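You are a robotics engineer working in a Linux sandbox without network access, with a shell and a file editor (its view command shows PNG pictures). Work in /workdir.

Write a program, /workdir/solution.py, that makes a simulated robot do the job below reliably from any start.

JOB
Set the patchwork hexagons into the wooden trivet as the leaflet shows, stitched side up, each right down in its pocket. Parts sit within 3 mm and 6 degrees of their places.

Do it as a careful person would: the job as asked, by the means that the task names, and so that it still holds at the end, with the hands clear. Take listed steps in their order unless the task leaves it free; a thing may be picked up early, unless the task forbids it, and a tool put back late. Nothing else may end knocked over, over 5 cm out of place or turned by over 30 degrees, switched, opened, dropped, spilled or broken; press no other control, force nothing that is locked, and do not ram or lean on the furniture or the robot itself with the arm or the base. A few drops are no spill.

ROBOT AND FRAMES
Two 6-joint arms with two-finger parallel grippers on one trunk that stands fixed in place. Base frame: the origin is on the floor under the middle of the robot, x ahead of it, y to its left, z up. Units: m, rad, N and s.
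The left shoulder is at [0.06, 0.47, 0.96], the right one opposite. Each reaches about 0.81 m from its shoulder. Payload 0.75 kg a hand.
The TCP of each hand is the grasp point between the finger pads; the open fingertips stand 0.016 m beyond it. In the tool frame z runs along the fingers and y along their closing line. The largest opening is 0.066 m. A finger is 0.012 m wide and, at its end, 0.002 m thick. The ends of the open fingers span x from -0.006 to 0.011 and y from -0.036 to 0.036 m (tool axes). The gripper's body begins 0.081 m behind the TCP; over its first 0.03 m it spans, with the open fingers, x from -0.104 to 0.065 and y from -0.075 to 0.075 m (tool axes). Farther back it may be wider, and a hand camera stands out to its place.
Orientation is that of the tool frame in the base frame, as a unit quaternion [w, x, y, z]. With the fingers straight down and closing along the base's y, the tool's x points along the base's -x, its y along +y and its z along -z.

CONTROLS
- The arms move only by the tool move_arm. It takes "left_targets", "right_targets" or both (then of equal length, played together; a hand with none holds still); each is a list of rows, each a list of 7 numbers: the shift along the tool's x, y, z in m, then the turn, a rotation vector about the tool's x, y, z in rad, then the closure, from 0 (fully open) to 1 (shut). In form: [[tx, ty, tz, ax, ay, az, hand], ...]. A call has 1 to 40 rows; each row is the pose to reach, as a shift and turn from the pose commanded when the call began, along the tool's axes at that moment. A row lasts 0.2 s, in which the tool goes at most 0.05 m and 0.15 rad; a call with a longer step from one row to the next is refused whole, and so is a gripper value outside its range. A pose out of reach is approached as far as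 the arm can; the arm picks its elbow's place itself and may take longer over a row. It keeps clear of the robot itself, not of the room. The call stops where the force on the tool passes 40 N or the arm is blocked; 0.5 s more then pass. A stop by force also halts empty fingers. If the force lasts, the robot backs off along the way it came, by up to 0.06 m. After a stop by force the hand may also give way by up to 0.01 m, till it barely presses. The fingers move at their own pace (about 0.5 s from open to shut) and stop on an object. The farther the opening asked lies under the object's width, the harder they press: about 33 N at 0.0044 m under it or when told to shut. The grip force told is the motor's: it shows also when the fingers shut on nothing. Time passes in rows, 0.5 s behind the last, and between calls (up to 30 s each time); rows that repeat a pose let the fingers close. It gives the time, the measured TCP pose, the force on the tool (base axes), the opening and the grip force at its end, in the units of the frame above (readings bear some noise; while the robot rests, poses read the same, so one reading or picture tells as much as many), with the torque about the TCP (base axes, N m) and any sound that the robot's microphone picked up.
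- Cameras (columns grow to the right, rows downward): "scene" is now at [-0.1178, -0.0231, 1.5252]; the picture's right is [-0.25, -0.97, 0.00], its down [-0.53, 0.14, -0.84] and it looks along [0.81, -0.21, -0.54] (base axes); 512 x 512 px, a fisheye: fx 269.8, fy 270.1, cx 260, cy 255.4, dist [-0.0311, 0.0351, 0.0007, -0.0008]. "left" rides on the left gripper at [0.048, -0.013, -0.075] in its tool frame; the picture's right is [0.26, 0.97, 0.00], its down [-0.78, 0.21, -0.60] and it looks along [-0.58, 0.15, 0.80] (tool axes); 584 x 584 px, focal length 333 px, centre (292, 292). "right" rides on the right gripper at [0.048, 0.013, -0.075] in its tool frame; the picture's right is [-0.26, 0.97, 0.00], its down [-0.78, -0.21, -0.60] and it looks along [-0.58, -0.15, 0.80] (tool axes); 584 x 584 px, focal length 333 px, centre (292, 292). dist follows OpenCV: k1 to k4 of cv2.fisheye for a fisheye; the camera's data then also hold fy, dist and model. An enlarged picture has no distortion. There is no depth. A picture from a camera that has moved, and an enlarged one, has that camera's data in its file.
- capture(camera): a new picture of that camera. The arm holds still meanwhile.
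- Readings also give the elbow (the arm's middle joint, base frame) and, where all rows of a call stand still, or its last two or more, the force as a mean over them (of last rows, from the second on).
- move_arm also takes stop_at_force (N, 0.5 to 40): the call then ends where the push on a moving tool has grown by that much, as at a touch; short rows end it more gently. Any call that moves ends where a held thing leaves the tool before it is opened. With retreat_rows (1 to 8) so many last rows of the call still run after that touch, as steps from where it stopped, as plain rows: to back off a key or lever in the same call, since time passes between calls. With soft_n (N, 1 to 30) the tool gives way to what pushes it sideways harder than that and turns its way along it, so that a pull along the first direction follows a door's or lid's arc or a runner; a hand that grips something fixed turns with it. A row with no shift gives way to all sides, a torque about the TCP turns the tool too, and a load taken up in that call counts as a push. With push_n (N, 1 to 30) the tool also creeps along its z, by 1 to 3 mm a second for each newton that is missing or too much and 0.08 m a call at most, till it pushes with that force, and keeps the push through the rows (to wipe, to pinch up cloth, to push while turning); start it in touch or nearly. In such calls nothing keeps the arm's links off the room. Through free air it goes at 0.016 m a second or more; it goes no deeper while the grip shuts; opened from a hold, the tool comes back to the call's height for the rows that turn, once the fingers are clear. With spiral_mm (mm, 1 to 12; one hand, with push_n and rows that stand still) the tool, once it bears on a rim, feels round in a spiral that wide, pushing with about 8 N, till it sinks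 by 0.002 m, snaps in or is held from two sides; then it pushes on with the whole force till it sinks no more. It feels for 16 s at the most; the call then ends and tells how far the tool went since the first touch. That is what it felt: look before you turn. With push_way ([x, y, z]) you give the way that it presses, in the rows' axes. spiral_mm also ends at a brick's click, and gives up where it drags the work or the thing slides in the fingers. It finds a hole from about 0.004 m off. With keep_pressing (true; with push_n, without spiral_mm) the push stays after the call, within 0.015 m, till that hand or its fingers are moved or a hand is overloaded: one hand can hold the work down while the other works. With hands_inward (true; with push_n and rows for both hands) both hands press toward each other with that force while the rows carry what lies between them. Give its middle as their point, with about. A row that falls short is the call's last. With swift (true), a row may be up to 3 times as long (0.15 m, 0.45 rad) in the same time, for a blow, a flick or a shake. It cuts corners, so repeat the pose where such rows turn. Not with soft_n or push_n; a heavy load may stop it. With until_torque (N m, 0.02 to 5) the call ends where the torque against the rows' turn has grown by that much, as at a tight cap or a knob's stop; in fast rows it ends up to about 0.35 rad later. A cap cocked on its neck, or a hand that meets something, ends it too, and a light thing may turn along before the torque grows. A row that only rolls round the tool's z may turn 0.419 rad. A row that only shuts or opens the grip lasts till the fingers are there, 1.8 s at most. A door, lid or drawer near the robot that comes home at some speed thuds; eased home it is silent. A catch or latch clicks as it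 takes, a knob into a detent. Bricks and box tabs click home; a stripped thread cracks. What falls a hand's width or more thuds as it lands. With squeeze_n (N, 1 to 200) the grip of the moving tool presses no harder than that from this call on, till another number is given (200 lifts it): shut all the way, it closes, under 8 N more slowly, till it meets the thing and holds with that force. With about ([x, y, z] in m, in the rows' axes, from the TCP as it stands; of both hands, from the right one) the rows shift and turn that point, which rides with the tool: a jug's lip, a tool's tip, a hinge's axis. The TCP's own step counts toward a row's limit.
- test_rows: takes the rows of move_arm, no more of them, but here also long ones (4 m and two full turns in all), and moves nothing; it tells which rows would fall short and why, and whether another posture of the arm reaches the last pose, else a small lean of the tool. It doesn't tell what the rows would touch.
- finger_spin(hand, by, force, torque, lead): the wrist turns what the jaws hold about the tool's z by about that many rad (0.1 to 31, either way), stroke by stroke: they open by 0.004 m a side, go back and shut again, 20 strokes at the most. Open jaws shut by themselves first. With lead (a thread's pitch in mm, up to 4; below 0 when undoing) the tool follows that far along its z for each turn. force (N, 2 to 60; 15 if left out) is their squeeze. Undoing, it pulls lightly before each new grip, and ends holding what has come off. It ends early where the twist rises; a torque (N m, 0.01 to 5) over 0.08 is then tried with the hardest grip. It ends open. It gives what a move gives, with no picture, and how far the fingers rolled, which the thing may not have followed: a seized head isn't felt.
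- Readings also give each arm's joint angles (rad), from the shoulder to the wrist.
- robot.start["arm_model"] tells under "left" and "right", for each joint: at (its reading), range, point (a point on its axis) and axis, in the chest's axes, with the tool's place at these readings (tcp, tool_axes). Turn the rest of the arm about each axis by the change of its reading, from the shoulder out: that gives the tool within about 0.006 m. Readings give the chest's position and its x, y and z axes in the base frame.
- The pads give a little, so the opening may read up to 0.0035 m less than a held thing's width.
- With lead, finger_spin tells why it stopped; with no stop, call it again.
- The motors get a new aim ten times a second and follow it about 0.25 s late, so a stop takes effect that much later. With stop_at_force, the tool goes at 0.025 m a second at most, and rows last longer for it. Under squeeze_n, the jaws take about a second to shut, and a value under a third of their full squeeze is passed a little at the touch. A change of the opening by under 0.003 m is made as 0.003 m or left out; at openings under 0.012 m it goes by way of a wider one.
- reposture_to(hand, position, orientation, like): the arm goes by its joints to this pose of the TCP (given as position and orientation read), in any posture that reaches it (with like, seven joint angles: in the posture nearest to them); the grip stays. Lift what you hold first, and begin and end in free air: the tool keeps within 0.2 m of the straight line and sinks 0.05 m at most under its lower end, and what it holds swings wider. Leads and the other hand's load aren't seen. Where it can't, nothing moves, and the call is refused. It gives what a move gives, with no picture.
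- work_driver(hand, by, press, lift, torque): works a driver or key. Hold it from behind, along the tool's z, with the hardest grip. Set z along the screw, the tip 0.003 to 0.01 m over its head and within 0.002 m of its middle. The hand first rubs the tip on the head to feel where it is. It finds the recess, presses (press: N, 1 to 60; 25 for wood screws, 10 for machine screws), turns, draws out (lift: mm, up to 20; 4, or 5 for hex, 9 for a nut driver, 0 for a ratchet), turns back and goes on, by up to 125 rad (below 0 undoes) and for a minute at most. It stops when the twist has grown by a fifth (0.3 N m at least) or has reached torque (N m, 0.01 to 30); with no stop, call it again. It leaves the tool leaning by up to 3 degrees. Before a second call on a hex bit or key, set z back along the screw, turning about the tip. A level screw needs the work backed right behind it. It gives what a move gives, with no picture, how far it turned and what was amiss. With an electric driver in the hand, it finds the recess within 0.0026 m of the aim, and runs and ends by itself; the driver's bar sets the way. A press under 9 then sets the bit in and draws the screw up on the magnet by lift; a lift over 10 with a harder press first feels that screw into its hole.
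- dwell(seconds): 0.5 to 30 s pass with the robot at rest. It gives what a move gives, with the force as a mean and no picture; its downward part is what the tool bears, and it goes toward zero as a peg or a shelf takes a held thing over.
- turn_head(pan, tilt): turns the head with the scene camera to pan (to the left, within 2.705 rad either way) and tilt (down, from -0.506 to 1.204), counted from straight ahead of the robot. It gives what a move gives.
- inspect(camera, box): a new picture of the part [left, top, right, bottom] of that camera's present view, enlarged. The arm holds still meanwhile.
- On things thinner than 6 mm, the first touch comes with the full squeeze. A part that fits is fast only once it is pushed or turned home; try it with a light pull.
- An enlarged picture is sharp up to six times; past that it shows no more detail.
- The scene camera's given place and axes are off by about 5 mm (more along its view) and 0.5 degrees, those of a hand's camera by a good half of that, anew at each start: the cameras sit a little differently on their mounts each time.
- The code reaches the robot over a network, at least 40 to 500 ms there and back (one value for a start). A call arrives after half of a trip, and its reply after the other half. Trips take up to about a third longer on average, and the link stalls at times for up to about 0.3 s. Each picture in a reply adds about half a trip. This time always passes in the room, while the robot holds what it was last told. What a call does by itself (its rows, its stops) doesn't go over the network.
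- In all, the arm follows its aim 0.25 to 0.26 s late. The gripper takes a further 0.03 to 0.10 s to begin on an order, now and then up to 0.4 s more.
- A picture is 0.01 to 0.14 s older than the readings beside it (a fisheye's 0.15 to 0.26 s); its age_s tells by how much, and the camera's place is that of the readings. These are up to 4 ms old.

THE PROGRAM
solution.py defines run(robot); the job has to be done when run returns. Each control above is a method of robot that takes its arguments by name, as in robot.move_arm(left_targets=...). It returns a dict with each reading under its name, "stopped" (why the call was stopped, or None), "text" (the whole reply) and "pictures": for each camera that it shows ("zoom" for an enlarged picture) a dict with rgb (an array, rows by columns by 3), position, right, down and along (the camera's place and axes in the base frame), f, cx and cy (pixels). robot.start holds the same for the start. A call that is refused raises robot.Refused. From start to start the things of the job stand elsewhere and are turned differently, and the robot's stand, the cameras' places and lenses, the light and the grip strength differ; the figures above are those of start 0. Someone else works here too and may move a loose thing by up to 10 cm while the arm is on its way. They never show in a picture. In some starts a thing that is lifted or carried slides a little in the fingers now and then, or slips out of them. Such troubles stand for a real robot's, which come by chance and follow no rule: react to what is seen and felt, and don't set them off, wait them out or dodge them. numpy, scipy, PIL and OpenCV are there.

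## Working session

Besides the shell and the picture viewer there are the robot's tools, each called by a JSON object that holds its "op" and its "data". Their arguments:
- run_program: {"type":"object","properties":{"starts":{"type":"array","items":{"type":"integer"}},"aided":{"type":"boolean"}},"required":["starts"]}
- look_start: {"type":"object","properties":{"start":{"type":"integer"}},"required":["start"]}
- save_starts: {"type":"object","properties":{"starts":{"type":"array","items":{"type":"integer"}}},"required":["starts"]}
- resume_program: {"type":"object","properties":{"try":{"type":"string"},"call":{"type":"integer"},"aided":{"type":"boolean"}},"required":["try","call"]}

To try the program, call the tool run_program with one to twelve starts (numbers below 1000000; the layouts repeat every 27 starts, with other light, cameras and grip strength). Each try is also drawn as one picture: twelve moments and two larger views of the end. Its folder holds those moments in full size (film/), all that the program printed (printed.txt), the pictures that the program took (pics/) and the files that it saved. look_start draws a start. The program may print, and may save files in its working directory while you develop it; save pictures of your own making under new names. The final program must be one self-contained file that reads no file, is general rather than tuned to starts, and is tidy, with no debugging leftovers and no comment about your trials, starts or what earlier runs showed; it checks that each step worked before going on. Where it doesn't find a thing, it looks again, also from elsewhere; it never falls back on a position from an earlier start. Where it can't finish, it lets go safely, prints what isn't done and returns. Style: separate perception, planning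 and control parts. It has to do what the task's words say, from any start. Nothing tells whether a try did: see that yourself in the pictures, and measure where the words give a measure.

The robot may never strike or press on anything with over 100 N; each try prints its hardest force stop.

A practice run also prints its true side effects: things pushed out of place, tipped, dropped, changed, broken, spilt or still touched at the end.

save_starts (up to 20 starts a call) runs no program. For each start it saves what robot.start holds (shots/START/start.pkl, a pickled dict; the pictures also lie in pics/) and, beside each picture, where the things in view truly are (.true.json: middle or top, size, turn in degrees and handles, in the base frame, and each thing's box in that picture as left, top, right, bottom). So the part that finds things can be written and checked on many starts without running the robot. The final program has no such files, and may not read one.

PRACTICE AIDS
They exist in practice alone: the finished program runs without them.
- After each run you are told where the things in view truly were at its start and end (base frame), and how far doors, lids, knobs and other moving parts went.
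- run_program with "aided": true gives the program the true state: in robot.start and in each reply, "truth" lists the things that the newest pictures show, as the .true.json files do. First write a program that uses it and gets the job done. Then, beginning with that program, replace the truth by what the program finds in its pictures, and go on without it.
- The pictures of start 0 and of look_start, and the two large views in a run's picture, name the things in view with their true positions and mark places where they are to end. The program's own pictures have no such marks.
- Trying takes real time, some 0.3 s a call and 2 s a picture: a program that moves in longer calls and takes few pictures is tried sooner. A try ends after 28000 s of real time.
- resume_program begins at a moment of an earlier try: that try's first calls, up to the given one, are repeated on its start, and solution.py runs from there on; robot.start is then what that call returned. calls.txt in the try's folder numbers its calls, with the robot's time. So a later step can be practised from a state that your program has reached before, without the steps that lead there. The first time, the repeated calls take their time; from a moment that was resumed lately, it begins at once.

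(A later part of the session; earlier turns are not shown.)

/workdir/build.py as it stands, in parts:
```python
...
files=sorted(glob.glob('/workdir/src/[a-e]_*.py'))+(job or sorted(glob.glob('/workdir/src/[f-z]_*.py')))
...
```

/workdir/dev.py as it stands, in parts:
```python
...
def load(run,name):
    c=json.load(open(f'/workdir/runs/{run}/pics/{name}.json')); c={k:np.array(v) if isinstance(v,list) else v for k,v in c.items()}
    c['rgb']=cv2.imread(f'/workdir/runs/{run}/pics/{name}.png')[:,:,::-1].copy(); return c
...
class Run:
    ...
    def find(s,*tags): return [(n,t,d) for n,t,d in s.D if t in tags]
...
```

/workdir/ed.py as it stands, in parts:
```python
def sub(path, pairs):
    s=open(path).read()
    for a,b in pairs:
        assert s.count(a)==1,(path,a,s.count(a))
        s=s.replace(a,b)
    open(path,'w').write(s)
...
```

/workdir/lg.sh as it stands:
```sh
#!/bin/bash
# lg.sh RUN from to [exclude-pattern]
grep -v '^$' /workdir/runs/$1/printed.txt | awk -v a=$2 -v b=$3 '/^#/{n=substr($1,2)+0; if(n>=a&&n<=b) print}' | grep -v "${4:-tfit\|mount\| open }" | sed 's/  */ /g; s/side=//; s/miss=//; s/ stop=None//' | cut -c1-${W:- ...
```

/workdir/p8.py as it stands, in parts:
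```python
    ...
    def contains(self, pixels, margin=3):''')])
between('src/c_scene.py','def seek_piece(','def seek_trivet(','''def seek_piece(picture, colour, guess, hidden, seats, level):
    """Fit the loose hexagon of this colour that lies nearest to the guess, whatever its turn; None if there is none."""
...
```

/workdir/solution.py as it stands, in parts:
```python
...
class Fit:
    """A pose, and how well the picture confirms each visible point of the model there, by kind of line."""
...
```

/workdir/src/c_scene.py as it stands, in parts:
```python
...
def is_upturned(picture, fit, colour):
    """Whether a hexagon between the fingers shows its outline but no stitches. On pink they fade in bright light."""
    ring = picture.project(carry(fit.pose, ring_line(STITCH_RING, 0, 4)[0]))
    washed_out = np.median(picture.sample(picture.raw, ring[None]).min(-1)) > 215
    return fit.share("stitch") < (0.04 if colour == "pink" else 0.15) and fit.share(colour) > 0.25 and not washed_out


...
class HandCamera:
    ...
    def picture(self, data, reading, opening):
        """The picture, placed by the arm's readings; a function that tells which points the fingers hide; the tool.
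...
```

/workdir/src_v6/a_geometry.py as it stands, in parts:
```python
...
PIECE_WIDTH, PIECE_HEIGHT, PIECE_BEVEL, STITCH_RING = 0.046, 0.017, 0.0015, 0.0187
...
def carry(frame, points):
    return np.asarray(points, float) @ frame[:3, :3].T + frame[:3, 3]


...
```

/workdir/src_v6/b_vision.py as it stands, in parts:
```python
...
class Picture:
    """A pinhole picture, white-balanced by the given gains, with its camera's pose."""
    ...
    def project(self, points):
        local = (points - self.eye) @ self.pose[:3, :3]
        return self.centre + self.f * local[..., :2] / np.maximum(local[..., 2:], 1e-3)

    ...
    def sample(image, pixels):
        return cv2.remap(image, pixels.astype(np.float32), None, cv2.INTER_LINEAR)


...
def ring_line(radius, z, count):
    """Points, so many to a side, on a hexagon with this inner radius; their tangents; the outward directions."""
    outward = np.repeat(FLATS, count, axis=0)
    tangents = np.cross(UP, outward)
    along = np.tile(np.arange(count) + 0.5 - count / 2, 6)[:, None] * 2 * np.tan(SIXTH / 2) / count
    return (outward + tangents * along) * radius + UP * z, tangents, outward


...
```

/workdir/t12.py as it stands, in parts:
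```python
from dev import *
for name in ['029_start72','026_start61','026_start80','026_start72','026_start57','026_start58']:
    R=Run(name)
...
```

{"op": "resume_program", "data": {"try": "026_start75", "call": 118}}

```text
start 75: the program ran to its end; ended at 737 s after 359 calls; force stops 0; side effects: none; picture: runs/031_start75/film.png
truly, at the start (base frame, m): trivet base middle [0.52, 0.0, 0.756], turned -90.0 degrees; yellow hexagon middle [0.554, 0.187, 0.756], turned 118.0 degrees; yellow hexagon middle [0.665, 0.179, 0.756], turned -6.0 degrees; red hexagon middle [0.512, -0.272, 0.756], turned 123.0 degrees; red hexagon middle [0.648, -0.173, 0.756], turned 10.0 degrees; pink hexagon middle [0.602, -0.29, 0.756], turned -162.0 degrees; pink hexagon middle [0.47, 0.187, 0.756], turned 103.0 degrees; blue hexagon middle [0.595, 0.272, 0.756], turned 107.0 degrees; blue hexagon middle [0.387, -0.187, 0.756], turned 145.0 degrees; blue hexagon middle [0.387, 0.187, 0.756], turned 136.0 degrees; blue hexagon middle [0.47, -0.187, 0.756], turned 100.0 degrees; green hexagon middle [0.52, 0.293, 0.756], turned -167.0 degrees; green hexagon middle [0.435, -0.325, 0.755], turned -105.0 degrees; green hexagon middle [0.419, 0.313, 0.756], turned 110.0 degrees; green hexagon middle [0.554, -0.187, 0.756], turned 98.0 degrees; trivet parts board middle [0.512, 0.0, 0.744], turned -90.0 degrees
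truly, at the end (base frame, m): trivet base middle [0.522, -0.002, 0.756], turned -90.0 degrees; yellow hexagon middle [0.484, -0.002, 0.766], turned 90.0 degrees; yellow hexagon middle [0.534, -0.003, 0.766], turned -30.0 degrees; red hexagon middle [0.509, 0.041, 0.766], turned 150.0 degrees; red hexagon middle [0.509, -0.046, 0.766], turned 28.0 degrees; pink hexagon middle [0.434, -0.002, 0.766], turned -150.0 degrees; pink hexagon middle [0.584, -0.002, 0.766], turned 90.0 degrees; blue hexagon middle [0.559, 0.042, 0.766], turned -150.0 degrees; blue hexagon middle [0.458, -0.046, 0.766], turned 150.0 degrees; blue hexagon middle [0.559, -0.046, 0.766], turned 150.0 degrees; blue hexagon middle [0.459, 0.042, 0.766], turned 150.0 degrees; green hexagon middle [0.382, 0.158, 0.756], turned 126.0 degrees; green hexagon middle [0.435, -0.326, 0.755], turned -105.0 degrees; green hexagon middle [0.419, 0.313, 0.756], turned 110.0 degrees; green hexagon middle [0.376, -0.26, 0.771], turned -179.0 degrees
```

```bash
cd /workdir && W=125 ./lg.sh 031_start75 0 200 "tfit\|mount\| open \|swing\| move \|check\|survey\| set \|held\|shut\|straddle\|REGRIP\|REFUSED" | sed 's/cost=[0-9.]*//; s/ \[.*|.*\] sc=[0-9.]* free.*//; s/ q=.*//; s/d=\[.*\] //' | awk '!/piece sc=0.[6-9].* st=0.[5-9]/' | cut -c1-95
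```

```text
#5 PLAN left lean=33.0 pocket=(1.5, 0)  at=[0.458 0.182 0.765] col=pink
#6 piece sc=0.5674 st=0.0152 ol=0.8041
#7 piece sc=0.5958 st=0.2717 ol=0.7579
#8 FAILURE left at=[0.473 0.189 0.763]
#10 PLAN left lean=40.0 pocket=None  at=[0.458 0.183 0.765] col=pink
#11 piece sc=0.5563 st=0.0448 ol=0.7756
#12 piece sc=0.6055 st=0.2032 ol=0.7779
#13 FLIP at=[0.532 0.183 0.779]
#15 PLAN left lean=33.0 pocket=(1.5, 0)  at=[0.534 0.186 0.765] col=pink
#16 NOPIECE
#16 FAILURE left at=[0.534 0.186 0.765]
#16 stand ol=0.6296 at=[0.544 0.198 0.767]
#16 TOPPLE at=[0.536 0.196 0.767] way=[-0.976 -0.217 -0.016]
#18 PLAN left lean=33.0 pocket=(1.5, 0)  at=[0.49 0.176 0.765] col=pink
#19 piece sc=0.4483 st=0.0 ol=0.6404
#20 piece sc=0.4387 st=0.0 ol=0.6581
#21 FAILURE left at=[0.504 0.183 0.764]
#23 PLAN left lean=40.0 pocket=None  at=[0.489 0.176 0.765] col=pink
#24 piece sc=0.4073 st=0.0 ol=0.5819
#25 piece sc=0.4517 st=0.0 ol=0.6453
#26 FAILURE left at=[0.502 0.18 0.764]
#28 PLAN left lean=33.0 pocket=(1.5, 0)  at=[0.491 0.177 0.765] col=pink
#29 piece sc=0.4433 st=0.0 ol=0.6333
#30 piece sc=0.401 st=0.0 ol=0.6014
#37 SEATED pocket=(1.5, 0)
#39 PLAN left lean=33.0 pocket=(-1, 1)  at=[0.584 0.266 0.765] col=blue
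#42 FAILURE left at=[0.594 0.271 0.764]
#44 PLAN left lean=44.0 pocket=None -0.128 at=[0.584 0.266 0.765] col=blue
#47 FLIP at=[0.46 0.214 0.779]
#49 PLAN right lean=33.0 pocket=(-1, 1)  at=[ 0.454 -0.191 0.765] col=blue
#58 SEATED pocket=(-1, 1)
#60 PLAN right lean=28.0 pocket=(-1, -1)  at=[ 0.372 -0.19 0.765] col=blue
#67 SEATED pocket=(-1, -1)
#69 PLAN left lean=33.0 pocket=(1, 1)  at=[0.475 0.237 0.765] col=blue
#70 NOPIECE
#70 FAILURE left at=[0.492 0.249 0.761]
#70 stand ol=0.6987 at=[0.478 0.245 0.766]
#70 TOPPLE at=[0.473 0.238 0.766] way=[-0.632 -0.775 -0.003]
#72 PLAN left lean=33.0 pocket=(1, 1)  at=[0.444 0.203 0.765] col=blue
#73 piece sc=0.4869 st=0.0 ol=0.7303
#74 piece sc=0.4177 st=0.0007 ol=0.6261
#75 FAILURE left at=[0.458 0.21 0.764]
#77 PLAN left lean=44.0 pocket=None  at=[0.444 0.204 0.765] col=blue
#78 piece sc=0.3913 st=0.0 ol=0.559
#79 piece sc=0.419 st=0.0 ol=0.5985
#80 FLIP at=[0.52 0.199 0.789]
#82 PLAN right lean=42.0 pocket=(1, -1)  at=[0.376 0.184 0.765] col=blue
#90 SEATED pocket=(1, -1)
#92 PLAN left lean=33.0 pocket=(1, 1)  at=[0.507 0.196 0.765] col=blue
#99 SEATED pocket=(1, 1)
#101 PLAN right lean=28.0 pocket=(0.5, -2)  at=[ 0.538 -0.191 0.765] col=green
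#104 FAILURE right at=[ 0.558 -0.188 0.769]
#106 PLAN right lean=44.0 pocket=None -0.1586 at=[ 0.538 -0.191 0.765] col=green
#109 FLIP at=[ 0.361 -0.258 0.779]
#111 PLAN left lean=28.0 pocket=(0.5, 2)  at=[0.509 0.288 0.765] col=green
#114 FAILURE left at=[0.52 0.291 0.764]
#116 PLAN left lean=44.0 pocket=None  at=[0.51 0.288 0.765] col=green
#118 FAILURE left at=[0.52 0.292 0.765]
#120 PLAN left lean=42.0 pocket=None  at=[0.51 0.288 0.765] col=green
#124 FLIP at=[0.361 0.12 0.779]
#126 PLAN left lean=28.0 pocket=(0.5, 2)  at=[0.38 0.122 0.765] col=green
#127 NOPIECE
#127 FAILURE left at=[0.393 0.133 0.76 ]
#127 stand ol=0.8072 at=[0.384 0.118 0.769]
#127 TOPPLE at=[0.384 0.127 0.769] way=[-0.016 1. -0.013]
#129 PLAN left lean=28.0 pocket=(0.5, 2)  at=[0.37 0.155 0.765] col=green
#130 piece sc=0.5725 st=0.0 ol=0.8588
#131 piece sc=0.595 st=0.0013 ol=0.8919
#132 FAILURE left at=[0.381 0.158 0.765]
```

```bash
cd /workdir && export OMP_NUM_THREADS=1 && python - <<'E'
from dev import *
R=Run('031_start75'); ims=[]
for n,t,i in R.find('held'):
    if i['_d'][2]=='pink':
        pic=Picture(load(R.name,R.files[n-1])); pic.pose=i['_d'][0]
        px=pic.project(carry(i['_d'][1],ring_line(STITCH_RING,0,4)[0]))[None]
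        b=pic.sample(pic.raw,px)[0].min(-1)
        print(n,round(i['st'],3),round(i['ol'],2),np.percentile(b,[10,25,50,75]).round(),end='; ')
for name,ks in (('026_start66',[46,47,52,53]),('026_start80',[44,46]),('026_start62',[50])):
  R=Run(name)
  for k in ks:
    i=[d for n,t,d in R.find('held','piece') if n==k][0]; pic=Picture(load(R.name,R.files[k-1])); pic.pose=i['_d'][0]
    b=pic.sample(pic.raw,pic.project(carry(i['_d'][1],ring_line(STITCH_RING,0,4)[0]))[None])[0].min(-1); print('\n',name,k,round(i['st'],3),np.percentile(b,[10,25,50,75]).round(),end='')
E
```

```text
8 0.26 0.8 [189. 196. 212. 225.]; 13 0.313 0.68 [177. 191. 216. 220.]; 21 0.0 0.55 [174. 193. 211. 235.]; 26 0.0 0.54 [176. 190. 216. 234.]; 31 0.0 0.62 [208. 216. 232. 253.]; 32 0.0 0.71 [179. 200. 226. 247.]; 33 0.0 0.78 [166. 186. 200. 210.]; 34 0.0 0.8 [160. 182. 205. 220.]; 35 0.0 0.8 [145. 168. 187. 203.]; 36 0.0 0.79 [166. 185. 208. 220.]; 
 026_start66 46 0.012 [240. 246. 248. 250.]
 026_start66 47 0.02 [217. 221. 226. 228.]
 026_start66 52 0.043 [248. 249. 252. 254.]
 026_start66 53 0.323 [230. 240. 243. 247.]
 026_start80 44 0.053 [248. 252. 254. 255.]
 026_start80 46 0.686 [179. 187. 227. 237.]
 026_start62 50 0.43 [192. 195. 213. 219.]
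```

```bash
cd /workdir && export OMP_NUM_THREADS=1 && python - <<'E'
from ed import *
sub('src/c_scene.py',[
("    washed_out = np.median(picture.sample(picture.raw, ring[None]).min(-1)) > 215\n","    washed_out = np.percentile(picture.sample(picture.raw, ring[None]).min(-1), 10) > 215\n")])
E
python - <<'E'
from dev import *
import collections
c=collections.Counter()
for name in ['024_start47','025_start38','031_start75','026_start66','026_start80','026_start75']:
    R=Run(name)
    for n,t,i in R.find('held'):
        if i['st']<0.5:
            pic=Picture(load(R.name,R.files[n-1])); pic.pose=i['_d'][0]
            f=Fit(i['_d'][1],{'stitch':[i['st']],i['_d'][2]:[i['ol']]}); c[(i['st']<0.04,bool(is_upturned(pic,f,i['_d'][2])))]+=1
print(c)
E
python build.py final && python lint.py; awk 'length>120' solution.py; grep -n "debug\|show6\|start [0-9]\|trial\|earlier run" solution.py; rm -rf src_v7; cp -r src src_v7; cp solution.py final_v7.py
```

```text
Counter({(np.True_, True): 20, (np.False_, False): 7})
1508 lines
undefined set()
```

{"op": "run_program", "data": {"starts": [1001,2003,3003,4005,5006,6007,7007,8007,9007,10007,11008,12008]}}

```text
start 1001: the program ran to its end; ended at 437 s after 312 calls; force stops 0; side effects: none; picture: runs/032_start1001/film.png
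truly, at the start (base frame, m): trivet base middle [0.519, 0.046, 0.756], turned -90.0 degrees; yellow hexagon middle [0.553, 0.233, 0.756], turned 118.0 degrees; yellow hexagon middle [0.636, 0.233, 0.756], turned 105.0 degrees; red hexagon middle [0.51, -0.226, 0.756], turned 122.0 degrees; red hexagon middle [0.635, -0.141, 0.756], turned 124.0 degrees; pink hexagon middle [0.593, -0.226, 0.756], turned 91.0 degrees; pink hexagon middle [0.444, 0.224, 0.756], turned -174.0 degrees; blue hexagon middle [0.594, 0.318, 0.756], turned 107.0 degrees; blue hexagon middle [0.33, -0.072, 0.754], turned -113.0 degrees; blue hexagon middle [0.356, 0.221, 0.756], turned -115.0 degrees; blue hexagon middle [0.468, -0.141, 0.756], turned 99.0 degrees; green hexagon middle [0.511, 0.318, 0.756], turned 138.0 degrees; green hexagon middle [0.413, -0.246, 0.756], turned 124.0 degrees; green hexagon middle [0.424, 0.362, 0.756], turned -11.0 degrees; green hexagon middle [0.538, -0.147, 0.756], turned 3.0 degrees; trivet parts board middle [0.511, 0.046, 0.744], turned -90.0 degrees
truly, at the end (base frame, m): trivet base middle [0.525, 0.044, 0.756], turned -92.0 degrees; yellow hexagon middle [0.537, 0.044, 0.766], turned 89.0 degrees; yellow hexagon middle [0.487, 0.045, 0.766], turned 88.0 degrees; red hexagon middle [0.513, 0.088, 0.766], turned -151.0 degrees; red hexagon middle [0.511, 0.002, 0.766], turned 148.0 degrees; pink hexagon middle [0.437, 0.046, 0.766], turned 148.0 degrees; pink hexagon middle [0.587, 0.043, 0.766], turned 148.0 degrees; blue hexagon middle [0.563, 0.087, 0.766], turned 88.0 degrees; blue hexagon middle [0.463, 0.089, 0.766], turned -92.0 degrees; blue hexagon middle [0.561, 0.0, 0.766], turned -151.0 degrees; blue hexagon middle [0.461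, 0.003, 0.766], turned 88.0 degrees; green hexagon middle [0.54, 0.13, 0.766], turned 149.0 degrees; green hexagon middle [0.484, -0.041, 0.766], turned 148.0 degrees; green hexagon middle [0.489, 0.132, 0.766], turned -31.0 degrees; green hexagon middle [0.535, -0.043, 0.766], turned 28.0 degrees; red napkin middle [0.645, 0.474, 0.762], its own corners [[0.556, 0.559, 0.759], [0.555, 0.394, 0.744], [0.724, 0.393, 0.771], [0.72, 0.559, 0.779]], 42% lying open
Done: all hexagons sit in their pockets.

start 2003: the program ran to its end; ended at 600 s after 364 calls; force stops 0; side effects: none; picture: runs/032_start2003/film.png
truly, at the start (base frame, m): trivet base middle [0.57, 0.05, 0.756], turned -90.0 degrees; yellow hexagon middle [0.604, 0.237, 0.756], turned 118.0 degrees; yellow hexagon middle [0.687, 0.237, 0.756], turned 105.0 degrees; red hexagon middle [0.562, -0.222, 0.756], turned 123.0 degrees; red hexagon middle [0.676, -0.126, 0.756], turned -92.0 degrees; pink hexagon middle [0.657, -0.234, 0.756], turned -4.0 degrees; pink hexagon middle [0.52, 0.237, 0.756], turned 103.0 degrees; blue hexagon middle [0.645, 0.322, 0.756], turned 107.0 degrees; blue hexagon middle [0.389, -0.132, 0.756], turned 137.0 degrees; blue hexagon middle [0.437, 0.237, 0.756], turned 136.0 degrees; blue hexagon middle [0.52, -0.137, 0.756], turned 100.0 degrees; green hexagon middle [0.562, 0.322, 0.756], turned 138.0 degrees; green hexagon middle [0.448, -0.354, 0.749], turned 60.0 degrees; green hexagon middle [0.471, 0.329, 0.756], turned -5.0 degrees; green hexagon middle [0.604, -0.137, 0.756], turned 98.0 degrees; trivet parts board middle [0.562, 0.05, 0.744], turned -90.0 degrees
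truly, at the end (base frame, m): trivet base middle [0.572, 0.05, 0.756], turned -90.0 degrees; yellow hexagon middle [0.534, 0.049, 0.766], turned 90.0 degrees; yellow hexagon middle [0.583, 0.05, 0.766], turned 90.0 degrees; red hexagon middle [0.559, 0.007, 0.766], turned -150.0 degrees; red hexagon middle [0.559, 0.093, 0.766], turned -90.0 degrees; pink hexagon middle [0.484, 0.05, 0.766], turned 30.0 degrees; pink hexagon middle [0.634, 0.05, 0.766], turned 30.0 degrees; blue hexagon middle [0.508, 0.093, 0.766], turned 90.0 degrees; blue hexagon middle [0.609, 0.006, 0.766], turned 150.0 degrees; blue hexagon middle [0.609, 0.094, 0.766], turned 90.0 degrees; blue hexagon middle [0.509, 0.006, 0.766], turned 90.0 degrees; green hexagon middle [0.533, 0.136, 0.766], turned 150.0 degrees; green hexagon middle [0.584, -0.037, 0.766], turned 151.0 degrees; green hexagon middle [0.583, 0.136, 0.766], turned -30.0 degrees; green hexagon middle [0.535, -0.037, 0.766], turned 150.0 degrees
Done: all hexagons sit in their pockets.

start 3003: the program ran to its end; ended at 539 s after 368 calls; force stops 0; side effects: none; picture: runs/032_start3003/film.png
truly, at the start (base frame, m): trivet base middle [0.525, 0.102, 0.756], turned -90.0 degrees; yellow hexagon middle [0.56, 0.288, 0.756], turned 118.0 degrees; yellow hexagon middle [0.643, 0.288, 0.756], turned 104.0 degrees; red hexagon middle [0.515, -0.17, 0.756], turned 122.0 degrees; red hexagon middle [0.641, -0.086, 0.756], turned 124.0 degrees; pink hexagon middle [0.601, -0.218, 0.756], turned -118.0 degrees; pink hexagon middle [0.476, 0.289, 0.756], turned 103.0 degrees; blue hexagon middle [0.601, 0.373, 0.756], turned 106.0 degrees; blue hexagon middle [0.39, -0.097, 0.756], turned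 111.0 degrees; blue hexagon middle [0.382, 0.285, 0.756], turned 59.0 degrees; blue hexagon middle [0.474, -0.085, 0.756], turned 99.0 degrees; green hexagon middle [0.518, 0.374, 0.756], turned 138.0 degrees; green hexagon middle [0.435, -0.298, 0.749], turned -11.0 degrees; green hexagon middle [0.435, 0.374, 0.756], turned 127.0 degrees; green hexagon middle [0.544, -0.076, 0.756], turned -102.0 degrees; trivet parts board middle [0.517, 0.102, 0.744], turned -90.0 degrees
truly, at the end (base frame, m): trivet base middle [0.528, 0.099, 0.756], turned -92.0 degrees; yellow hexagon middle [0.54, 0.099, 0.766], turned 88.0 degrees; yellow hexagon middle [0.489, 0.1, 0.766], turned 88.0 degrees; red hexagon middle [0.516, 0.143, 0.766], turned 148.0 degrees; red hexagon middle [0.513, 0.057, 0.766], turned 148.0 degrees; pink hexagon middle [0.439, 0.102, 0.766], turned -31.0 degrees; pink hexagon middle [0.59, 0.098, 0.766], turned 89.0 degrees; blue hexagon middle [0.463, 0.058, 0.766], turned 88.0 degrees; blue hexagon middle [0.563, 0.055, 0.766], turned 89.0 degrees; blue hexagon middle [0.466, 0.144, 0.766], turned 28.0 degrees; blue hexagon middle [0.566, 0.142, 0.766], turned 148.0 degrees; green hexagon middle [0.542, 0.186, 0.766], turned 88.0 degrees; green hexagon middle [0.537, 0.012, 0.766], turned 29.0 degrees; green hexagon middle [0.492, 0.187, 0.766], turned 89.0 degrees; green hexagon middle [0.487, 0.013, 0.766], turned -92.0 degrees; red napkin middle [0.645, 0.524, 0.762], its own corners [[0.556, 0.609, 0.759], [0.555, 0.444, 0.744], [0.724, 0.443, 0.771], [0.72, 0.609, 0.779]], 42% lying open
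Done: all hexagons sit in their pockets.

start 4005: the program ran to its end; ended at 556 s after 382 calls; force stops 0; side effects: none; picture: runs/032_start4005/film.png
truly, at the start (base frame, m): trivet base middle [0.531, 0.096, 0.756], turned -90.0 degrees; yellow hexagon middle [0.566, 0.283, 0.756], turned 118.0 degrees; yellow hexagon middle [0.681, 0.303, 0.756], turned 73.0 degrees; red hexagon middle [0.522, -0.176, 0.756], turned 122.0 degrees; red hexagon middle [0.647, -0.092, 0.756], turned 124.0 degrees; pink hexagon middle [0.622, -0.21, 0.756], turned -26.0 degrees; pink hexagon middle [0.482, 0.283, 0.756], turned 103.0 degrees; blue hexagon middle [0.631, 0.379, 0.756], turned 178.0 degrees; blue hexagon middle [0.339, -0.054, 0.754], turned -73.0 degrees; blue hexagon middle [0.355, 0.325, 0.756], turned 38.0 degrees; blue hexagon middle [0.48, -0.091, 0.756], turned 99.0 degrees; green hexagon middle [0.524, 0.368, 0.756], turned 138.0 degrees; green hexagon middle [0.424, -0.231, 0.755], turned 139.0 degrees; green hexagon middle [0.424, 0.419, 0.756], turned -83.0 degrees; green hexagon middle [0.564, -0.091, 0.756], turned 97.0 degrees; trivet parts board middle [0.523, 0.096, 0.744], turned -90.0 degrees
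truly, at the end (base frame, m): trivet base middle [0.534, 0.098, 0.756], turned -91.0 degrees; yellow hexagon middle [0.545, 0.098, 0.766], turned 89.0 degrees; yellow hexagon middle [0.496, 0.099, 0.766], turned 89.0 degrees; red hexagon middle [0.522, 0.141, 0.766], turned 149.0 degrees; red hexagon middle [0.519, 0.055, 0.766], turned 149.0 degrees; pink hexagon middle [0.446, 0.1, 0.766], turned 29.0 degrees; pink hexagon middle [0.595, 0.097, 0.766], turned 29.0 degrees; blue hexagon middle [0.571, 0.14, 0.766], turned 149.0 degrees; blue hexagon middle [0.57, 0.054, 0.766], turned -31.0 degrees; blue hexagon middle [0.471, 0.143, 0.766], turned 29.0 degrees; blue hexagon middle [0.469, 0.056, 0.766], turned 149.0 degrees; green hexagon middle [0.547, 0.185, 0.766], turned 149.0 degrees; green hexagon middle [0.544, 0.011, 0.766], turned -151.0 degrees; green hexagon middle [0.497, 0.186, 0.766], turned -151.0 degrees; green hexagon middle [0.493, 0.012, 0.766], turned 89.0 degrees; red napkin middle [0.645, 0.524, 0.762], its own corners [[0.556, 0.609, 0.759], [0.555, 0.444, 0.744], [0.724, 0.443, 0.771], [0.72, 0.609, 0.779]], 42% lying open
Done: all hexagons sit in their pockets.

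start 5006: the program ran to its end; ended at 454 s after 330 calls; force stops 0; side effects: none; picture: runs/032_start5006/film.png
truly, at the start (base frame, m): trivet base middle [0.52, 0.1, 0.756], turned -90.0 degrees; yellow hexagon middle [0.554, 0.287, 0.756], turned 118.0 degrees; yellow hexagon middle [0.637, 0.287, 0.756], turned 105.0 degrees; red hexagon middle [0.512, -0.172, 0.756], turned 123.0 degrees; red hexagon middle [0.637, -0.087, 0.756], turned 124.0 degrees; pink hexagon middle [0.619, -0.225, 0.755], turned -167.0 degrees; pink hexagon middle [0.47, 0.287, 0.756], turned 103.0 degrees; blue hexagon middle [0.595, 0.372, 0.756], turned 107.0 degrees; blue hexagon middle [0.339, -0.08, 0.756], turned -14.0 degrees; blue hexagon middle [0.344, 0.278, 0.756], turned -15.0 degrees; blue hexagon middle [0.47, -0.087, 0.756], turned 100.0 degrees; green hexagon middle [0.512, 0.372, 0.756], turned 138.0 degrees; green hexagon middle [0.419, -0.23, 0.754], turned 9.0 degrees; green hexagon middle [0.413, 0.389, 0.756], turned -124.0 degrees; green hexagon middle [0.554, -0.087, 0.756], turned 98.0 degrees; trivet parts board middle [0.512, 0.1, 0.744], turned -90.0 degrees
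truly, at the end (base frame, m): trivet base middle [0.525, 0.1, 0.756], turned -92.0 degrees; yellow hexagon middle [0.536, 0.1, 0.766], turned 88.0 degrees; yellow hexagon middle [0.487, 0.101, 0.766], turned 88.0 degrees; red hexagon middle [0.513, 0.143, 0.766], turned 148.0 degrees; red hexagon middle [0.51, 0.057, 0.766], turned 148.0 degrees; pink hexagon middle [0.437, 0.103, 0.766], turned -92.0 degrees; pink hexagon middle [0.587, 0.098, 0.766], turned 88.0 degrees; blue hexagon middle [0.563, 0.142, 0.766], turned 88.0 degrees; blue hexagon middle [0.561, 0.055, 0.766], turned 28.0 degrees; blue hexagon middle [0.463, 0.145, 0.766], turned -32.0 degrees; blue hexagon middle [0.46, 0.058, 0.766], turned 148.0 degrees; green hexagon middle [0.539, 0.186, 0.766], turned 148.0 degrees; green hexagon middle [0.534, 0.012, 0.766], turned 88.0 degrees; green hexagon middle [0.489, 0.188, 0.766], turned -152.0 degrees; green hexagon middle [0.484, 0.014, 0.766], turned 89.0 degrees; red napkin middle [0.645, 0.524, 0.762], its own corners [[0.556, 0.609, 0.759], [0.555, 0.444, 0.744], [0.724, 0.443, 0.771], [0.72, 0.609, 0.779]], 42% lying open
Done: all hexagons sit in their pockets.

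start 6007: the program ran to its end; ended at 628 s after 376 calls; force stops 0; side effects: none; picture: runs/032_start6007/film.png
truly, at the start (base frame, m): trivet base middle [0.524, 0.084, 0.756], turned -91.0 degrees; yellow hexagon middle [0.56, 0.271, 0.756], turned 117.0 degrees; yellow hexagon middle [0.643, 0.27, 0.756], turned 104.0 degrees; red hexagon middle [0.512, -0.188, 0.756], turned 122.0 degrees; red hexagon middle [0.63, -0.089, 0.756], turned -162.0 degrees; pink hexagon middle [0.582, -0.206, 0.756], turned 89.0 degrees; pink hexagon middle [0.476, 0.272, 0.756], turned 102.0 degrees; blue hexagon middle [0.603, 0.355, 0.756], turned 106.0 degrees; blue hexagon middle [0.388, -0.101, 0.756], turned 144.0 degrees; blue hexagon middle [0.377, 0.292, 0.756], turned -98.0 degrees; blue hexagon middle [0.471, -0.102, 0.756], turned 99.0 degrees; green hexagon middle [0.51, 0.445, 0.749], turned 4.0 degrees; green hexagon middle [0.426, -0.232, 0.756], turned 24.0 degrees; green hexagon middle [0.432, 0.411, 0.755], turned -34.0 degrees; green hexagon middle [0.555, -0.103, 0.756], turned 97.0 degrees; trivet parts board middle [0.516, 0.084, 0.744], turned -91.0 degrees
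truly, at the end (base frame, m): trivet base middle [0.527, 0.08, 0.756], turned -91.0 degrees; yellow hexagon middle [0.539, 0.08, 0.766], turned 89.0 degrees; yellow hexagon middle [0.489, 0.08, 0.766], turned 89.0 degrees; red hexagon middle [0.513, 0.037, 0.766], turned 149.0 degrees; red hexagon middle [0.516, 0.123, 0.766], turned -151.0 degrees; pink hexagon middle [0.439, 0.082, 0.766], turned 149.0 degrees; pink hexagon middle [0.589, 0.078, 0.766], turned 29.0 degrees; blue hexagon middle [0.565, 0.122, 0.766], turned 89.0 degrees; blue hexagon middle [0.563, 0.036, 0.766], turned 149.0 degrees; blue hexagon middle [0.465, 0.125, 0.766], turned -91.0 degrees; blue hexagon middle [0.463, 0.038, 0.766], turned 149.0 degrees; green hexagon middle [0.541, 0.166, 0.766], turned -31.0 degrees; green hexagon middle [0.537, -0.007, 0.766], turned 28.0 degrees; green hexagon middle [0.491, 0.168, 0.766], turned -91.0 degrees; green hexagon middle [0.487, -0.006, 0.766], turned 88.0 degrees; red napkin middle [0.645, 0.524, 0.762], its own corners [[0.556, 0.609, 0.759], [0.555, 0.443, 0.744], [0.724, 0.443, 0.771], [0.72, 0.609, 0.779]], 42% lying open
Done: all hexagons sit in their pockets.

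start 7007: the program ran to its end; ended at 533 s after 349 calls; force stops 0; side effects: none; picture: runs/032_start7007/film.png
truly, at the start (base frame, m): trivet base middle [0.52, 0.05, 0.756], turned -90.0 degrees; yellow hexagon middle [0.554, 0.237, 0.756], turned 118.0 degrees; yellow hexagon middle [0.637, 0.237, 0.756], turned 105.0 degrees; red hexagon middle [0.512, -0.222, 0.756], turned 123.0 degrees; red hexagon middle [0.637, -0.137, 0.756], turned 124.0 degrees; pink hexagon middle [0.595, -0.222, 0.756], turned 91.0 degrees; pink hexagon middle [0.47, 0.237, 0.756], turned 103.0 degrees; blue hexagon middle [0.595, 0.322, 0.756], turned 107.0 degrees; blue hexagon middle [0.387, -0.137, 0.756], turned 145.0 degrees; blue hexagon middle [0.387, 0.237, 0.756], turned 136.0 degrees; blue hexagon middle [0.47, -0.137, 0.756], turned 100.0 degrees; green hexagon middle [0.512, 0.322, 0.756], turned 138.0 degrees; green hexagon middle [0.488, -0.352, 0.749], turned -21.0 degrees; green hexagon middle [0.429, 0.322, 0.756], turned 127.0 degrees; green hexagon middle [0.545, -0.129, 0.756], turned 61.0 degrees; trivet parts board middle [0.512, 0.05, 0.744], turned -90.0 degrees
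truly, at the end (base frame, m): trivet base middle [0.523, 0.051, 0.756], turned -89.0 degrees; yellow hexagon middle [0.534, 0.051, 0.766], turned 91.0 degrees; yellow hexagon middle [0.485, 0.05, 0.766], turned 91.0 degrees; red hexagon middle [0.51, 0.008, 0.766], turned 151.0 degrees; red hexagon middle [0.509, 0.094, 0.766], turned 151.0 degrees; pink hexagon middle [0.434, 0.05, 0.766], turned 150.0 degrees; pink hexagon middle [0.584, 0.052, 0.766], turned 31.0 degrees; blue hexagon middle [0.559, 0.095, 0.766], turned 90.0 degrees; blue hexagon middle [0.46, 0.007, 0.766], turned 150.0 degrees; blue hexagon middle [0.459, 0.094, 0.766], turned 151.0 degrees; blue hexagon middle [0.56, 0.008, 0.766], turned 151.0 degrees; green hexagon middle [0.534, 0.138, 0.766], turned 151.0 degrees; green hexagon middle [0.485, -0.036, 0.766], turned -29.0 degrees; green hexagon middle [0.483, 0.137, 0.766], turned 91.0 degrees; green hexagon middle [0.535, -0.036, 0.766], turned 91.0 degrees; red napkin middle [0.645, 0.474, 0.762], its own corners [[0.556, 0.559, 0.759], [0.555, 0.394, 0.744], [0.724, 0.394, 0.771], [0.72, 0.559, 0.779]], 42% lying open
Done: all hexagons sit in their pockets.

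start 8007: the program ran to its end; ended at 466 s after 313 calls; force stops 0; side effects: none; picture: runs/032_start8007/film.png
truly, at the start (base frame, m): trivet base middle [0.57, 0.0, 0.756], turned -90.0 degrees; yellow hexagon middle [0.604, 0.187, 0.756], turned 118.0 degrees; yellow hexagon middle [0.716, 0.174, 0.756], turned -41.0 degrees; red hexagon middle [0.562, -0.272, 0.756], turned 123.0 degrees; red hexagon middle [0.687, -0.187, 0.756], turned 124.0 degrees; pink hexagon middle [0.653, -0.419, 0.749], turned 3.0 degrees; pink hexagon middle [0.522, 0.162, 0.756], turned -178.0 degrees; blue hexagon middle [0.659, 0.287, 0.756], turned 51.0 degrees; blue hexagon middle [0.4, -0.21, 0.756], turned -151.0 degrees; blue hexagon middle [0.437, 0.187, 0.756], turned 136.0 degrees; blue hexagon middle [0.521, -0.177, 0.756], turned -147.0 degrees; green hexagon middle [0.562, 0.272, 0.756], turned 138.0 degrees; green hexagon middle [0.485, -0.376, 0.749], turned -168.0 degrees; green hexagon middle [0.474, 0.287, 0.756], turned -177.0 degrees; green hexagon middle [0.604, -0.187, 0.756], turned 98.0 degrees; trivet parts board middle [0.562, 0.0, 0.744], turned -90.0 degrees
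truly, at the end (base frame, m): trivet base middle [0.572, 0.0, 0.756], turned -90.0 degrees; yellow hexagon middle [0.534, 0.001, 0.766], turned 89.0 degrees; yellow hexagon middle [0.584, 0.0, 0.766], turned -91.0 degrees; red hexagon middle [0.559, -0.043, 0.766], turned 150.0 degrees; red hexagon middle [0.559, 0.044, 0.766], turned 149.0 degrees; pink hexagon middle [0.634, 0.0, 0.766], turned 89.0 degrees; pink hexagon middle [0.484, 0.001, 0.766], turned 150.0 degrees; blue hexagon middle [0.609, 0.043, 0.766], turned -31.0 degrees; blue hexagon middle [0.608, -0.044, 0.766], turned -90.0 degrees; blue hexagon middle [0.508, -0.043, 0.766], turned 89.0 degrees; blue hexagon middle [0.509, 0.044, 0.766], turned -91.0 degrees; green hexagon middle [0.585, 0.086, 0.766], turned 150.0 degrees; green hexagon middle [0.584, -0.087, 0.766], turned -151.0 degrees; green hexagon middle [0.534, 0.087, 0.766], turned 150.0 degrees; green hexagon middle [0.533, -0.086, 0.766], turned 149.0 degrees
Done: all hexagons sit in their pockets.

start 9007: the program ran to its end; ended at 461 s after 331 calls; force stops 0; side effects: none; picture: runs/032_start9007/film.png
truly, at the start (base frame, m): trivet base middle [0.47, 0.05, 0.756], turned -90.0 degrees; yellow hexagon middle [0.504, 0.237, 0.756], turned 118.0 degrees; yellow hexagon middle [0.587, 0.237, 0.756], turned 105.0 degrees; red hexagon middle [0.462, -0.222, 0.756], turned 123.0 degrees; red hexagon middle [0.587, -0.137, 0.756], turned 124.0 degrees; pink hexagon middle [0.61, -0.316, 0.749], turned -150.0 degrees; pink hexagon middle [0.42, 0.237, 0.756], turned 103.0 degrees; blue hexagon middle [0.551, 0.346, 0.756], turned -83.0 degrees; blue hexagon middle [0.337, -0.137, 0.756], turned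 145.0 degrees; blue hexagon middle [0.304, 0.261, 0.756], turned 87.0 degrees; blue hexagon middle [0.42, -0.137, 0.756], turned 100.0 degrees; green hexagon middle [0.462, 0.322, 0.756], turned 138.0 degrees; green hexagon middle [0.459, -0.316, 0.749], turned 64.0 degrees; green hexagon middle [0.379, 0.322, 0.756], turned 127.0 degrees; green hexagon middle [0.504, -0.137, 0.756], turned 98.0 degrees; trivet parts board middle [0.462, 0.05, 0.744], turned -90.0 degrees
truly, at the end (base frame, m): trivet base middle [0.476, 0.05, 0.756], turned -89.0 degrees; yellow hexagon middle [0.438, 0.049, 0.766], turned 91.0 degrees; yellow hexagon middle [0.488, 0.05, 0.766], turned 91.0 degrees; red hexagon middle [0.462, 0.093, 0.766], turned 151.0 degrees; red hexagon middle [0.465, 0.006, 0.766], turned 152.0 degrees; pink hexagon middle [0.388, 0.048, 0.766], turned -89.0 degrees; pink hexagon middle [0.538, 0.052, 0.766], turned 31.0 degrees; blue hexagon middle [0.514, 0.007, 0.766], turned -149.0 degrees; blue hexagon middle [0.414, 0.005, 0.766], turned 151.0 degrees; blue hexagon middle [0.513, 0.094, 0.766], turned 91.0 degrees; blue hexagon middle [0.412, 0.092, 0.766], turned 91.0 degrees; green hexagon middle [0.487, 0.136, 0.766], turned 151.0 degrees; green hexagon middle [0.44, -0.038, 0.766], turned 91.0 degrees; green hexagon middle [0.436, 0.136, 0.766], turned 91.0 degrees; green hexagon middle [0.491, -0.036, 0.766], turned 91.0 degrees; red napkin middle [0.595, 0.474, 0.762], its own corners [[0.506, 0.559, 0.759], [0.505, 0.394, 0.744], [0.674, 0.393, 0.771], [0.67, 0.559, 0.779]], 42% lying open
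Done: all hexagons sit in their pockets.

start 10007: the program ran to its end; ended at 659 s after 394 calls; force stops 0; side effects: none; picture: runs/032_start10007/film.png
truly, at the start (base frame, m): trivet base middle [0.52, 0.1, 0.756], turned -90.0 degrees; yellow hexagon middle [0.554, 0.287, 0.756], turned 118.0 degrees; yellow hexagon middle [0.637, 0.287, 0.756], turned 105.0 degrees; red hexagon middle [0.512, -0.172, 0.756], turned 123.0 degrees; red hexagon middle [0.637, -0.087, 0.756], turned 124.0 degrees; pink hexagon middle [0.541, -0.325, 0.749], turned -64.0 degrees; pink hexagon middle [0.47, 0.287, 0.756], turned 103.0 degrees; blue hexagon middle [0.595, 0.372, 0.756], turned 107.0 degrees; blue hexagon middle [0.338, -0.081, 0.756], turned 87.0 degrees; blue hexagon middle [0.367, 0.269, 0.756], turned 163.0 degrees; blue hexagon middle [0.47, -0.087, 0.756], turned 100.0 degrees; green hexagon middle [0.512, 0.372, 0.756], turned 138.0 degrees; green hexagon middle [0.422, -0.217, 0.756], turned -118.0 degrees; green hexagon middle [0.429, 0.372, 0.756], turned 127.0 degrees; green hexagon middle [0.554, -0.087, 0.756], turned 98.0 degrees; trivet parts board middle [0.512, 0.1, 0.744], turned -90.0 degrees
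truly, at the end (base frame, m): trivet base middle [0.527, 0.097, 0.756], turned -90.0 degrees; yellow hexagon middle [0.539, 0.097, 0.766], turned 90.0 degrees; yellow hexagon middle [0.489, 0.096, 0.766], turned 90.0 degrees; red hexagon middle [0.514, 0.14, 0.766], turned 150.0 degrees; red hexagon middle [0.514, 0.054, 0.766], turned 150.0 degrees; pink hexagon middle [0.589, 0.096, 0.766], turned -30.0 degrees; pink hexagon middle [0.439, 0.097, 0.766], turned 90.0 degrees; blue hexagon middle [0.464, 0.14, 0.766], turned 90.0 degrees; blue hexagon middle [0.564, 0.053, 0.766], turned 150.0 degrees; blue hexagon middle [0.464, 0.053, 0.766], turned 150.0 degrees; blue hexagon middle [0.564, 0.14, 0.766], turned 90.0 degrees; green hexagon middle [0.54, 0.183, 0.766], turned 90.0 degrees; green hexagon middle [0.539, 0.01, 0.766], turned -90.0 degrees; green hexagon middle [0.489, 0.183, 0.766], turned 90.0 degrees; green hexagon middle [0.489, 0.01, 0.766], turned 90.0 degrees; red napkin middle [0.645, 0.524, 0.762], its own corners [[0.556, 0.609, 0.759], [0.555, 0.444, 0.744], [0.724, 0.444, 0.771], [0.72, 0.609, 0.779]], 42% lying open
Done: all hexagons sit in their pockets.

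start 11008: the program ran to its end; ended at 573 s after 341 calls; force stops 0; side effects: none; picture: runs/032_start11008/film.png
truly, at the start (base frame, m): trivet base middle [0.52, 0.05, 0.756], turned -90.0 degrees; yellow hexagon middle [0.554, 0.237, 0.756], turned 118.0 degrees; yellow hexagon middle [0.666, 0.219, 0.756], turned -20.0 degrees; red hexagon middle [0.512, -0.222, 0.756], turned 123.0 degrees; red hexagon middle [0.645, -0.123, 0.756], turned -18.0 degrees; pink hexagon middle [0.6, -0.354, 0.749], turned 57.0 degrees; pink hexagon middle [0.47, 0.237, 0.756], turned 103.0 degrees; blue hexagon middle [0.606, 0.344, 0.756], turned 163.0 degrees; blue hexagon middle [0.363, -0.148, 0.756], turned -101.0 degrees; blue hexagon middle [0.387, 0.237, 0.756], turned 136.0 degrees; blue hexagon middle [0.47, -0.137, 0.756], turned 100.0 degrees; green hexagon middle [0.512, 0.322, 0.756], turned 138.0 degrees; green hexagon middle [0.425, -0.25, 0.756], turned -11.0 degrees; green hexagon middle [0.429, 0.322, 0.756], turned 127.0 degrees; green hexagon middle [0.554, -0.137, 0.756], turned 98.0 degrees; trivet parts board middle [0.512, 0.05, 0.744], turned -90.0 degrees
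truly, at the end (base frame, m): trivet base middle [0.526, 0.048, 0.756], turned -91.0 degrees; yellow hexagon middle [0.538, 0.048, 0.766], turned 90.0 degrees; yellow hexagon middle [0.488, 0.049, 0.766], turned -31.0 degrees; red hexagon middle [0.513, 0.005, 0.766], turned 149.0 degrees; red hexagon middle [0.514, 0.091, 0.766], turned 31.0 degrees; pink hexagon middle [0.438, 0.049, 0.766], turned 149.0 degrees; pink hexagon middle [0.588, 0.047, 0.766], turned 29.0 degrees; blue hexagon middle [0.563, 0.091, 0.766], turned 149.0 degrees; blue hexagon middle [0.562, 0.004, 0.766], turned -90.0 degrees; blue hexagon middle [0.463, 0.005, 0.766], turned 89.0 degrees; blue hexagon middle [0.463, 0.092, 0.766], turned 89.0 degrees; green hexagon middle [0.54, 0.134, 0.766], turned 149.0 degrees; green hexagon middle [0.487, -0.038, 0.766], turned -30.0 degrees; green hexagon middle [0.489, 0.135, 0.766], turned 89.0 degrees; green hexagon middle [0.537, -0.039, 0.766], turned 90.0 degrees; red napkin middle [0.645, 0.474, 0.762], its own corners [[0.556, 0.559, 0.759], [0.555, 0.394, 0.744], [0.724, 0.393, 0.771], [0.72, 0.559, 0.779]], 42% lying open
Done: all hexagons sit in their pockets.

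start 12008: the program ran to its end; ended at 457 s after 309 calls; force stops 0; side effects: none; picture: runs/032_start12008/film.png
truly, at the start (base frame, m): trivet base middle [0.52, 0.0, 0.756], turned -90.0 degrees; yellow hexagon middle [0.554, 0.187, 0.756], turned 118.0 degrees; yellow hexagon middle [0.637, 0.187, 0.756], turned 105.0 degrees; red hexagon middle [0.512, -0.272, 0.756], turned 123.0 degrees; red hexagon middle [0.646, -0.182, 0.756], turned 16.0 degrees; pink hexagon middle [0.613, -0.298, 0.756], turned -126.0 degrees; pink hexagon middle [0.468, 0.207, 0.756], turned -177.0 degrees; blue hexagon middle [0.595, 0.272, 0.756], turned 107.0 degrees; blue hexagon middle [0.387, -0.187, 0.756], turned 145.0 degrees; blue hexagon middle [0.394, 0.171, 0.756], turned -74.0 degrees; blue hexagon middle [0.47, -0.187, 0.756], turned 100.0 degrees; green hexagon middle [0.498, 0.316, 0.756], turned 148.0 degrees; green hexagon middle [0.415, -0.265, 0.756], turned 169.0 degrees; green hexagon middle [0.414, 0.287, 0.756], turned -155.0 degrees; green hexagon middle [0.554, -0.187, 0.756], turned 98.0 degrees; trivet parts board middle [0.512, 0.0, 0.744], turned -90.0 degrees
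truly, at the end (base frame, m): trivet base middle [0.524, 0.002, 0.756], turned -90.0 degrees; yellow hexagon middle [0.486, 0.002, 0.766], turned 90.0 degrees; yellow hexagon middle [0.535, 0.002, 0.766], turned 90.0 degrees; red hexagon middle [0.511, -0.041, 0.766], turned 150.0 degrees; red hexagon middle [0.511, 0.045, 0.766], turned 30.0 degrees; pink hexagon middle [0.435, 0.003, 0.766], turned -90.0 degrees; pink hexagon middle [0.585, 0.002, 0.766], turned 150.0 degrees; blue hexagon middle [0.561, 0.046, 0.766], turned 90.0 degrees; blue hexagon middle [0.46, 0.046, 0.766], turned 150.0 degrees; blue hexagon middle [0.46, -0.041, 0.766], turned -150.0 degrees; blue hexagon middle [0.561, -0.041, 0.766], turned 150.0 degrees; green hexagon middle [0.536, 0.089, 0.766], turned 150.0 degrees; green hexagon middle [0.485, -0.084, 0.766], turned 150.0 degrees; green hexagon middle [0.486, 0.089, 0.766], turned -150.0 degrees; green hexagon middle [0.535, -0.084, 0.766], turned 90.0 degrees
Done: all hexagons sit in their pockets.
```

```bash
cd /workdir; cmp solution.py final_v7.py && echo same; ls -d runs/032_*; for d in runs/032_start*; do echo "== $d"; cat $d/printed.txt | tail -5; wc -l $d/calls.txt; grep -c dwell $d/calls.txt; ls $d/pics | tail -4; done
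```

```text
same
runs/032_start10007
runs/032_start1001
runs/032_start11008
runs/032_start12008
runs/032_start2003
runs/032_start3003
runs/032_start4005
runs/032_start5006
runs/032_start6007
runs/032_start7007
runs/032_start8007
runs/032_start9007
== runs/032_start10007
Done: all hexagons sit in their pockets.
394 runs/032_start10007/calls.txt
0
442_zoom.json
442_zoom.png
443_zoom.json
443_zoom.png
== runs/032_start1001
Done: all hexagons sit in their pockets.
312 runs/032_start1001/calls.txt
0
352_zoom.json
352_zoom.png
353_zoom.json
353_zoom.png
== runs/032_start11008
Done: all hexagons sit in their pockets.
341 runs/032_start11008/calls.txt
0
385_zoom.json
385_zoom.png
386_zoom.json
386_zoom.png
== runs/032_start12008
Done: all hexagons sit in their pockets.
309 runs/032_start12008/calls.txt
0
350_zoom.json
350_zoom.png
351_zoom.json
351_zoom.png
== runs/032_start2003
Done: all hexagons sit in their pockets.
364 runs/032_start2003/calls.txt
0
408_zoom.json
408_zoom.png
409_zoom.json
409_zoom.png
== runs/032_start3003
Done: all hexagons sit in their pockets.
368 runs/032_start3003/calls.txt
0
412_zoom.json
412_zoom.png
413_zoom.json
413_zoom.png
== runs/032_start4005
Done: all hexagons sit in their pockets.
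382 runs/032_start4005/calls.txt
0
427_zoom.json
427_zoom.png
428_zoom.json
428_zoom.png
== runs/032_start5006
Done: all hexagons sit in their pockets.
330 runs/032_start5006/calls.txt
0
371_zoom.json
371_zoom.png
372_zoom.json
372_zoom.png
== runs/032_start6007
Done: all hexagons sit in their pockets.
376 runs/032_start6007/calls.txt
0
422_zoom.json
422_zoom.png
423_zoom.json
423_zoom.png
== runs/032_start7007
Done: all hexagons sit in their pockets.
349 runs/032_start7007/calls.txt
0
394_zoom.json
394_zoom.png
395_zoom.json
395_zoom.png
== runs/032_start8007
Done: all hexagons sit in their pockets.
313 runs/032_start8007/calls.txt
0
354_zoom.json
354_zoom.png
355_zoom.json
355_zoom.png
== runs/032_start9007
Done: all hexagons sit in their pockets.
331 runs/032_start9007/calls.txt
0
374_zoom.json
374_zoom.png
375_zoom.json
375_zoom.png
```

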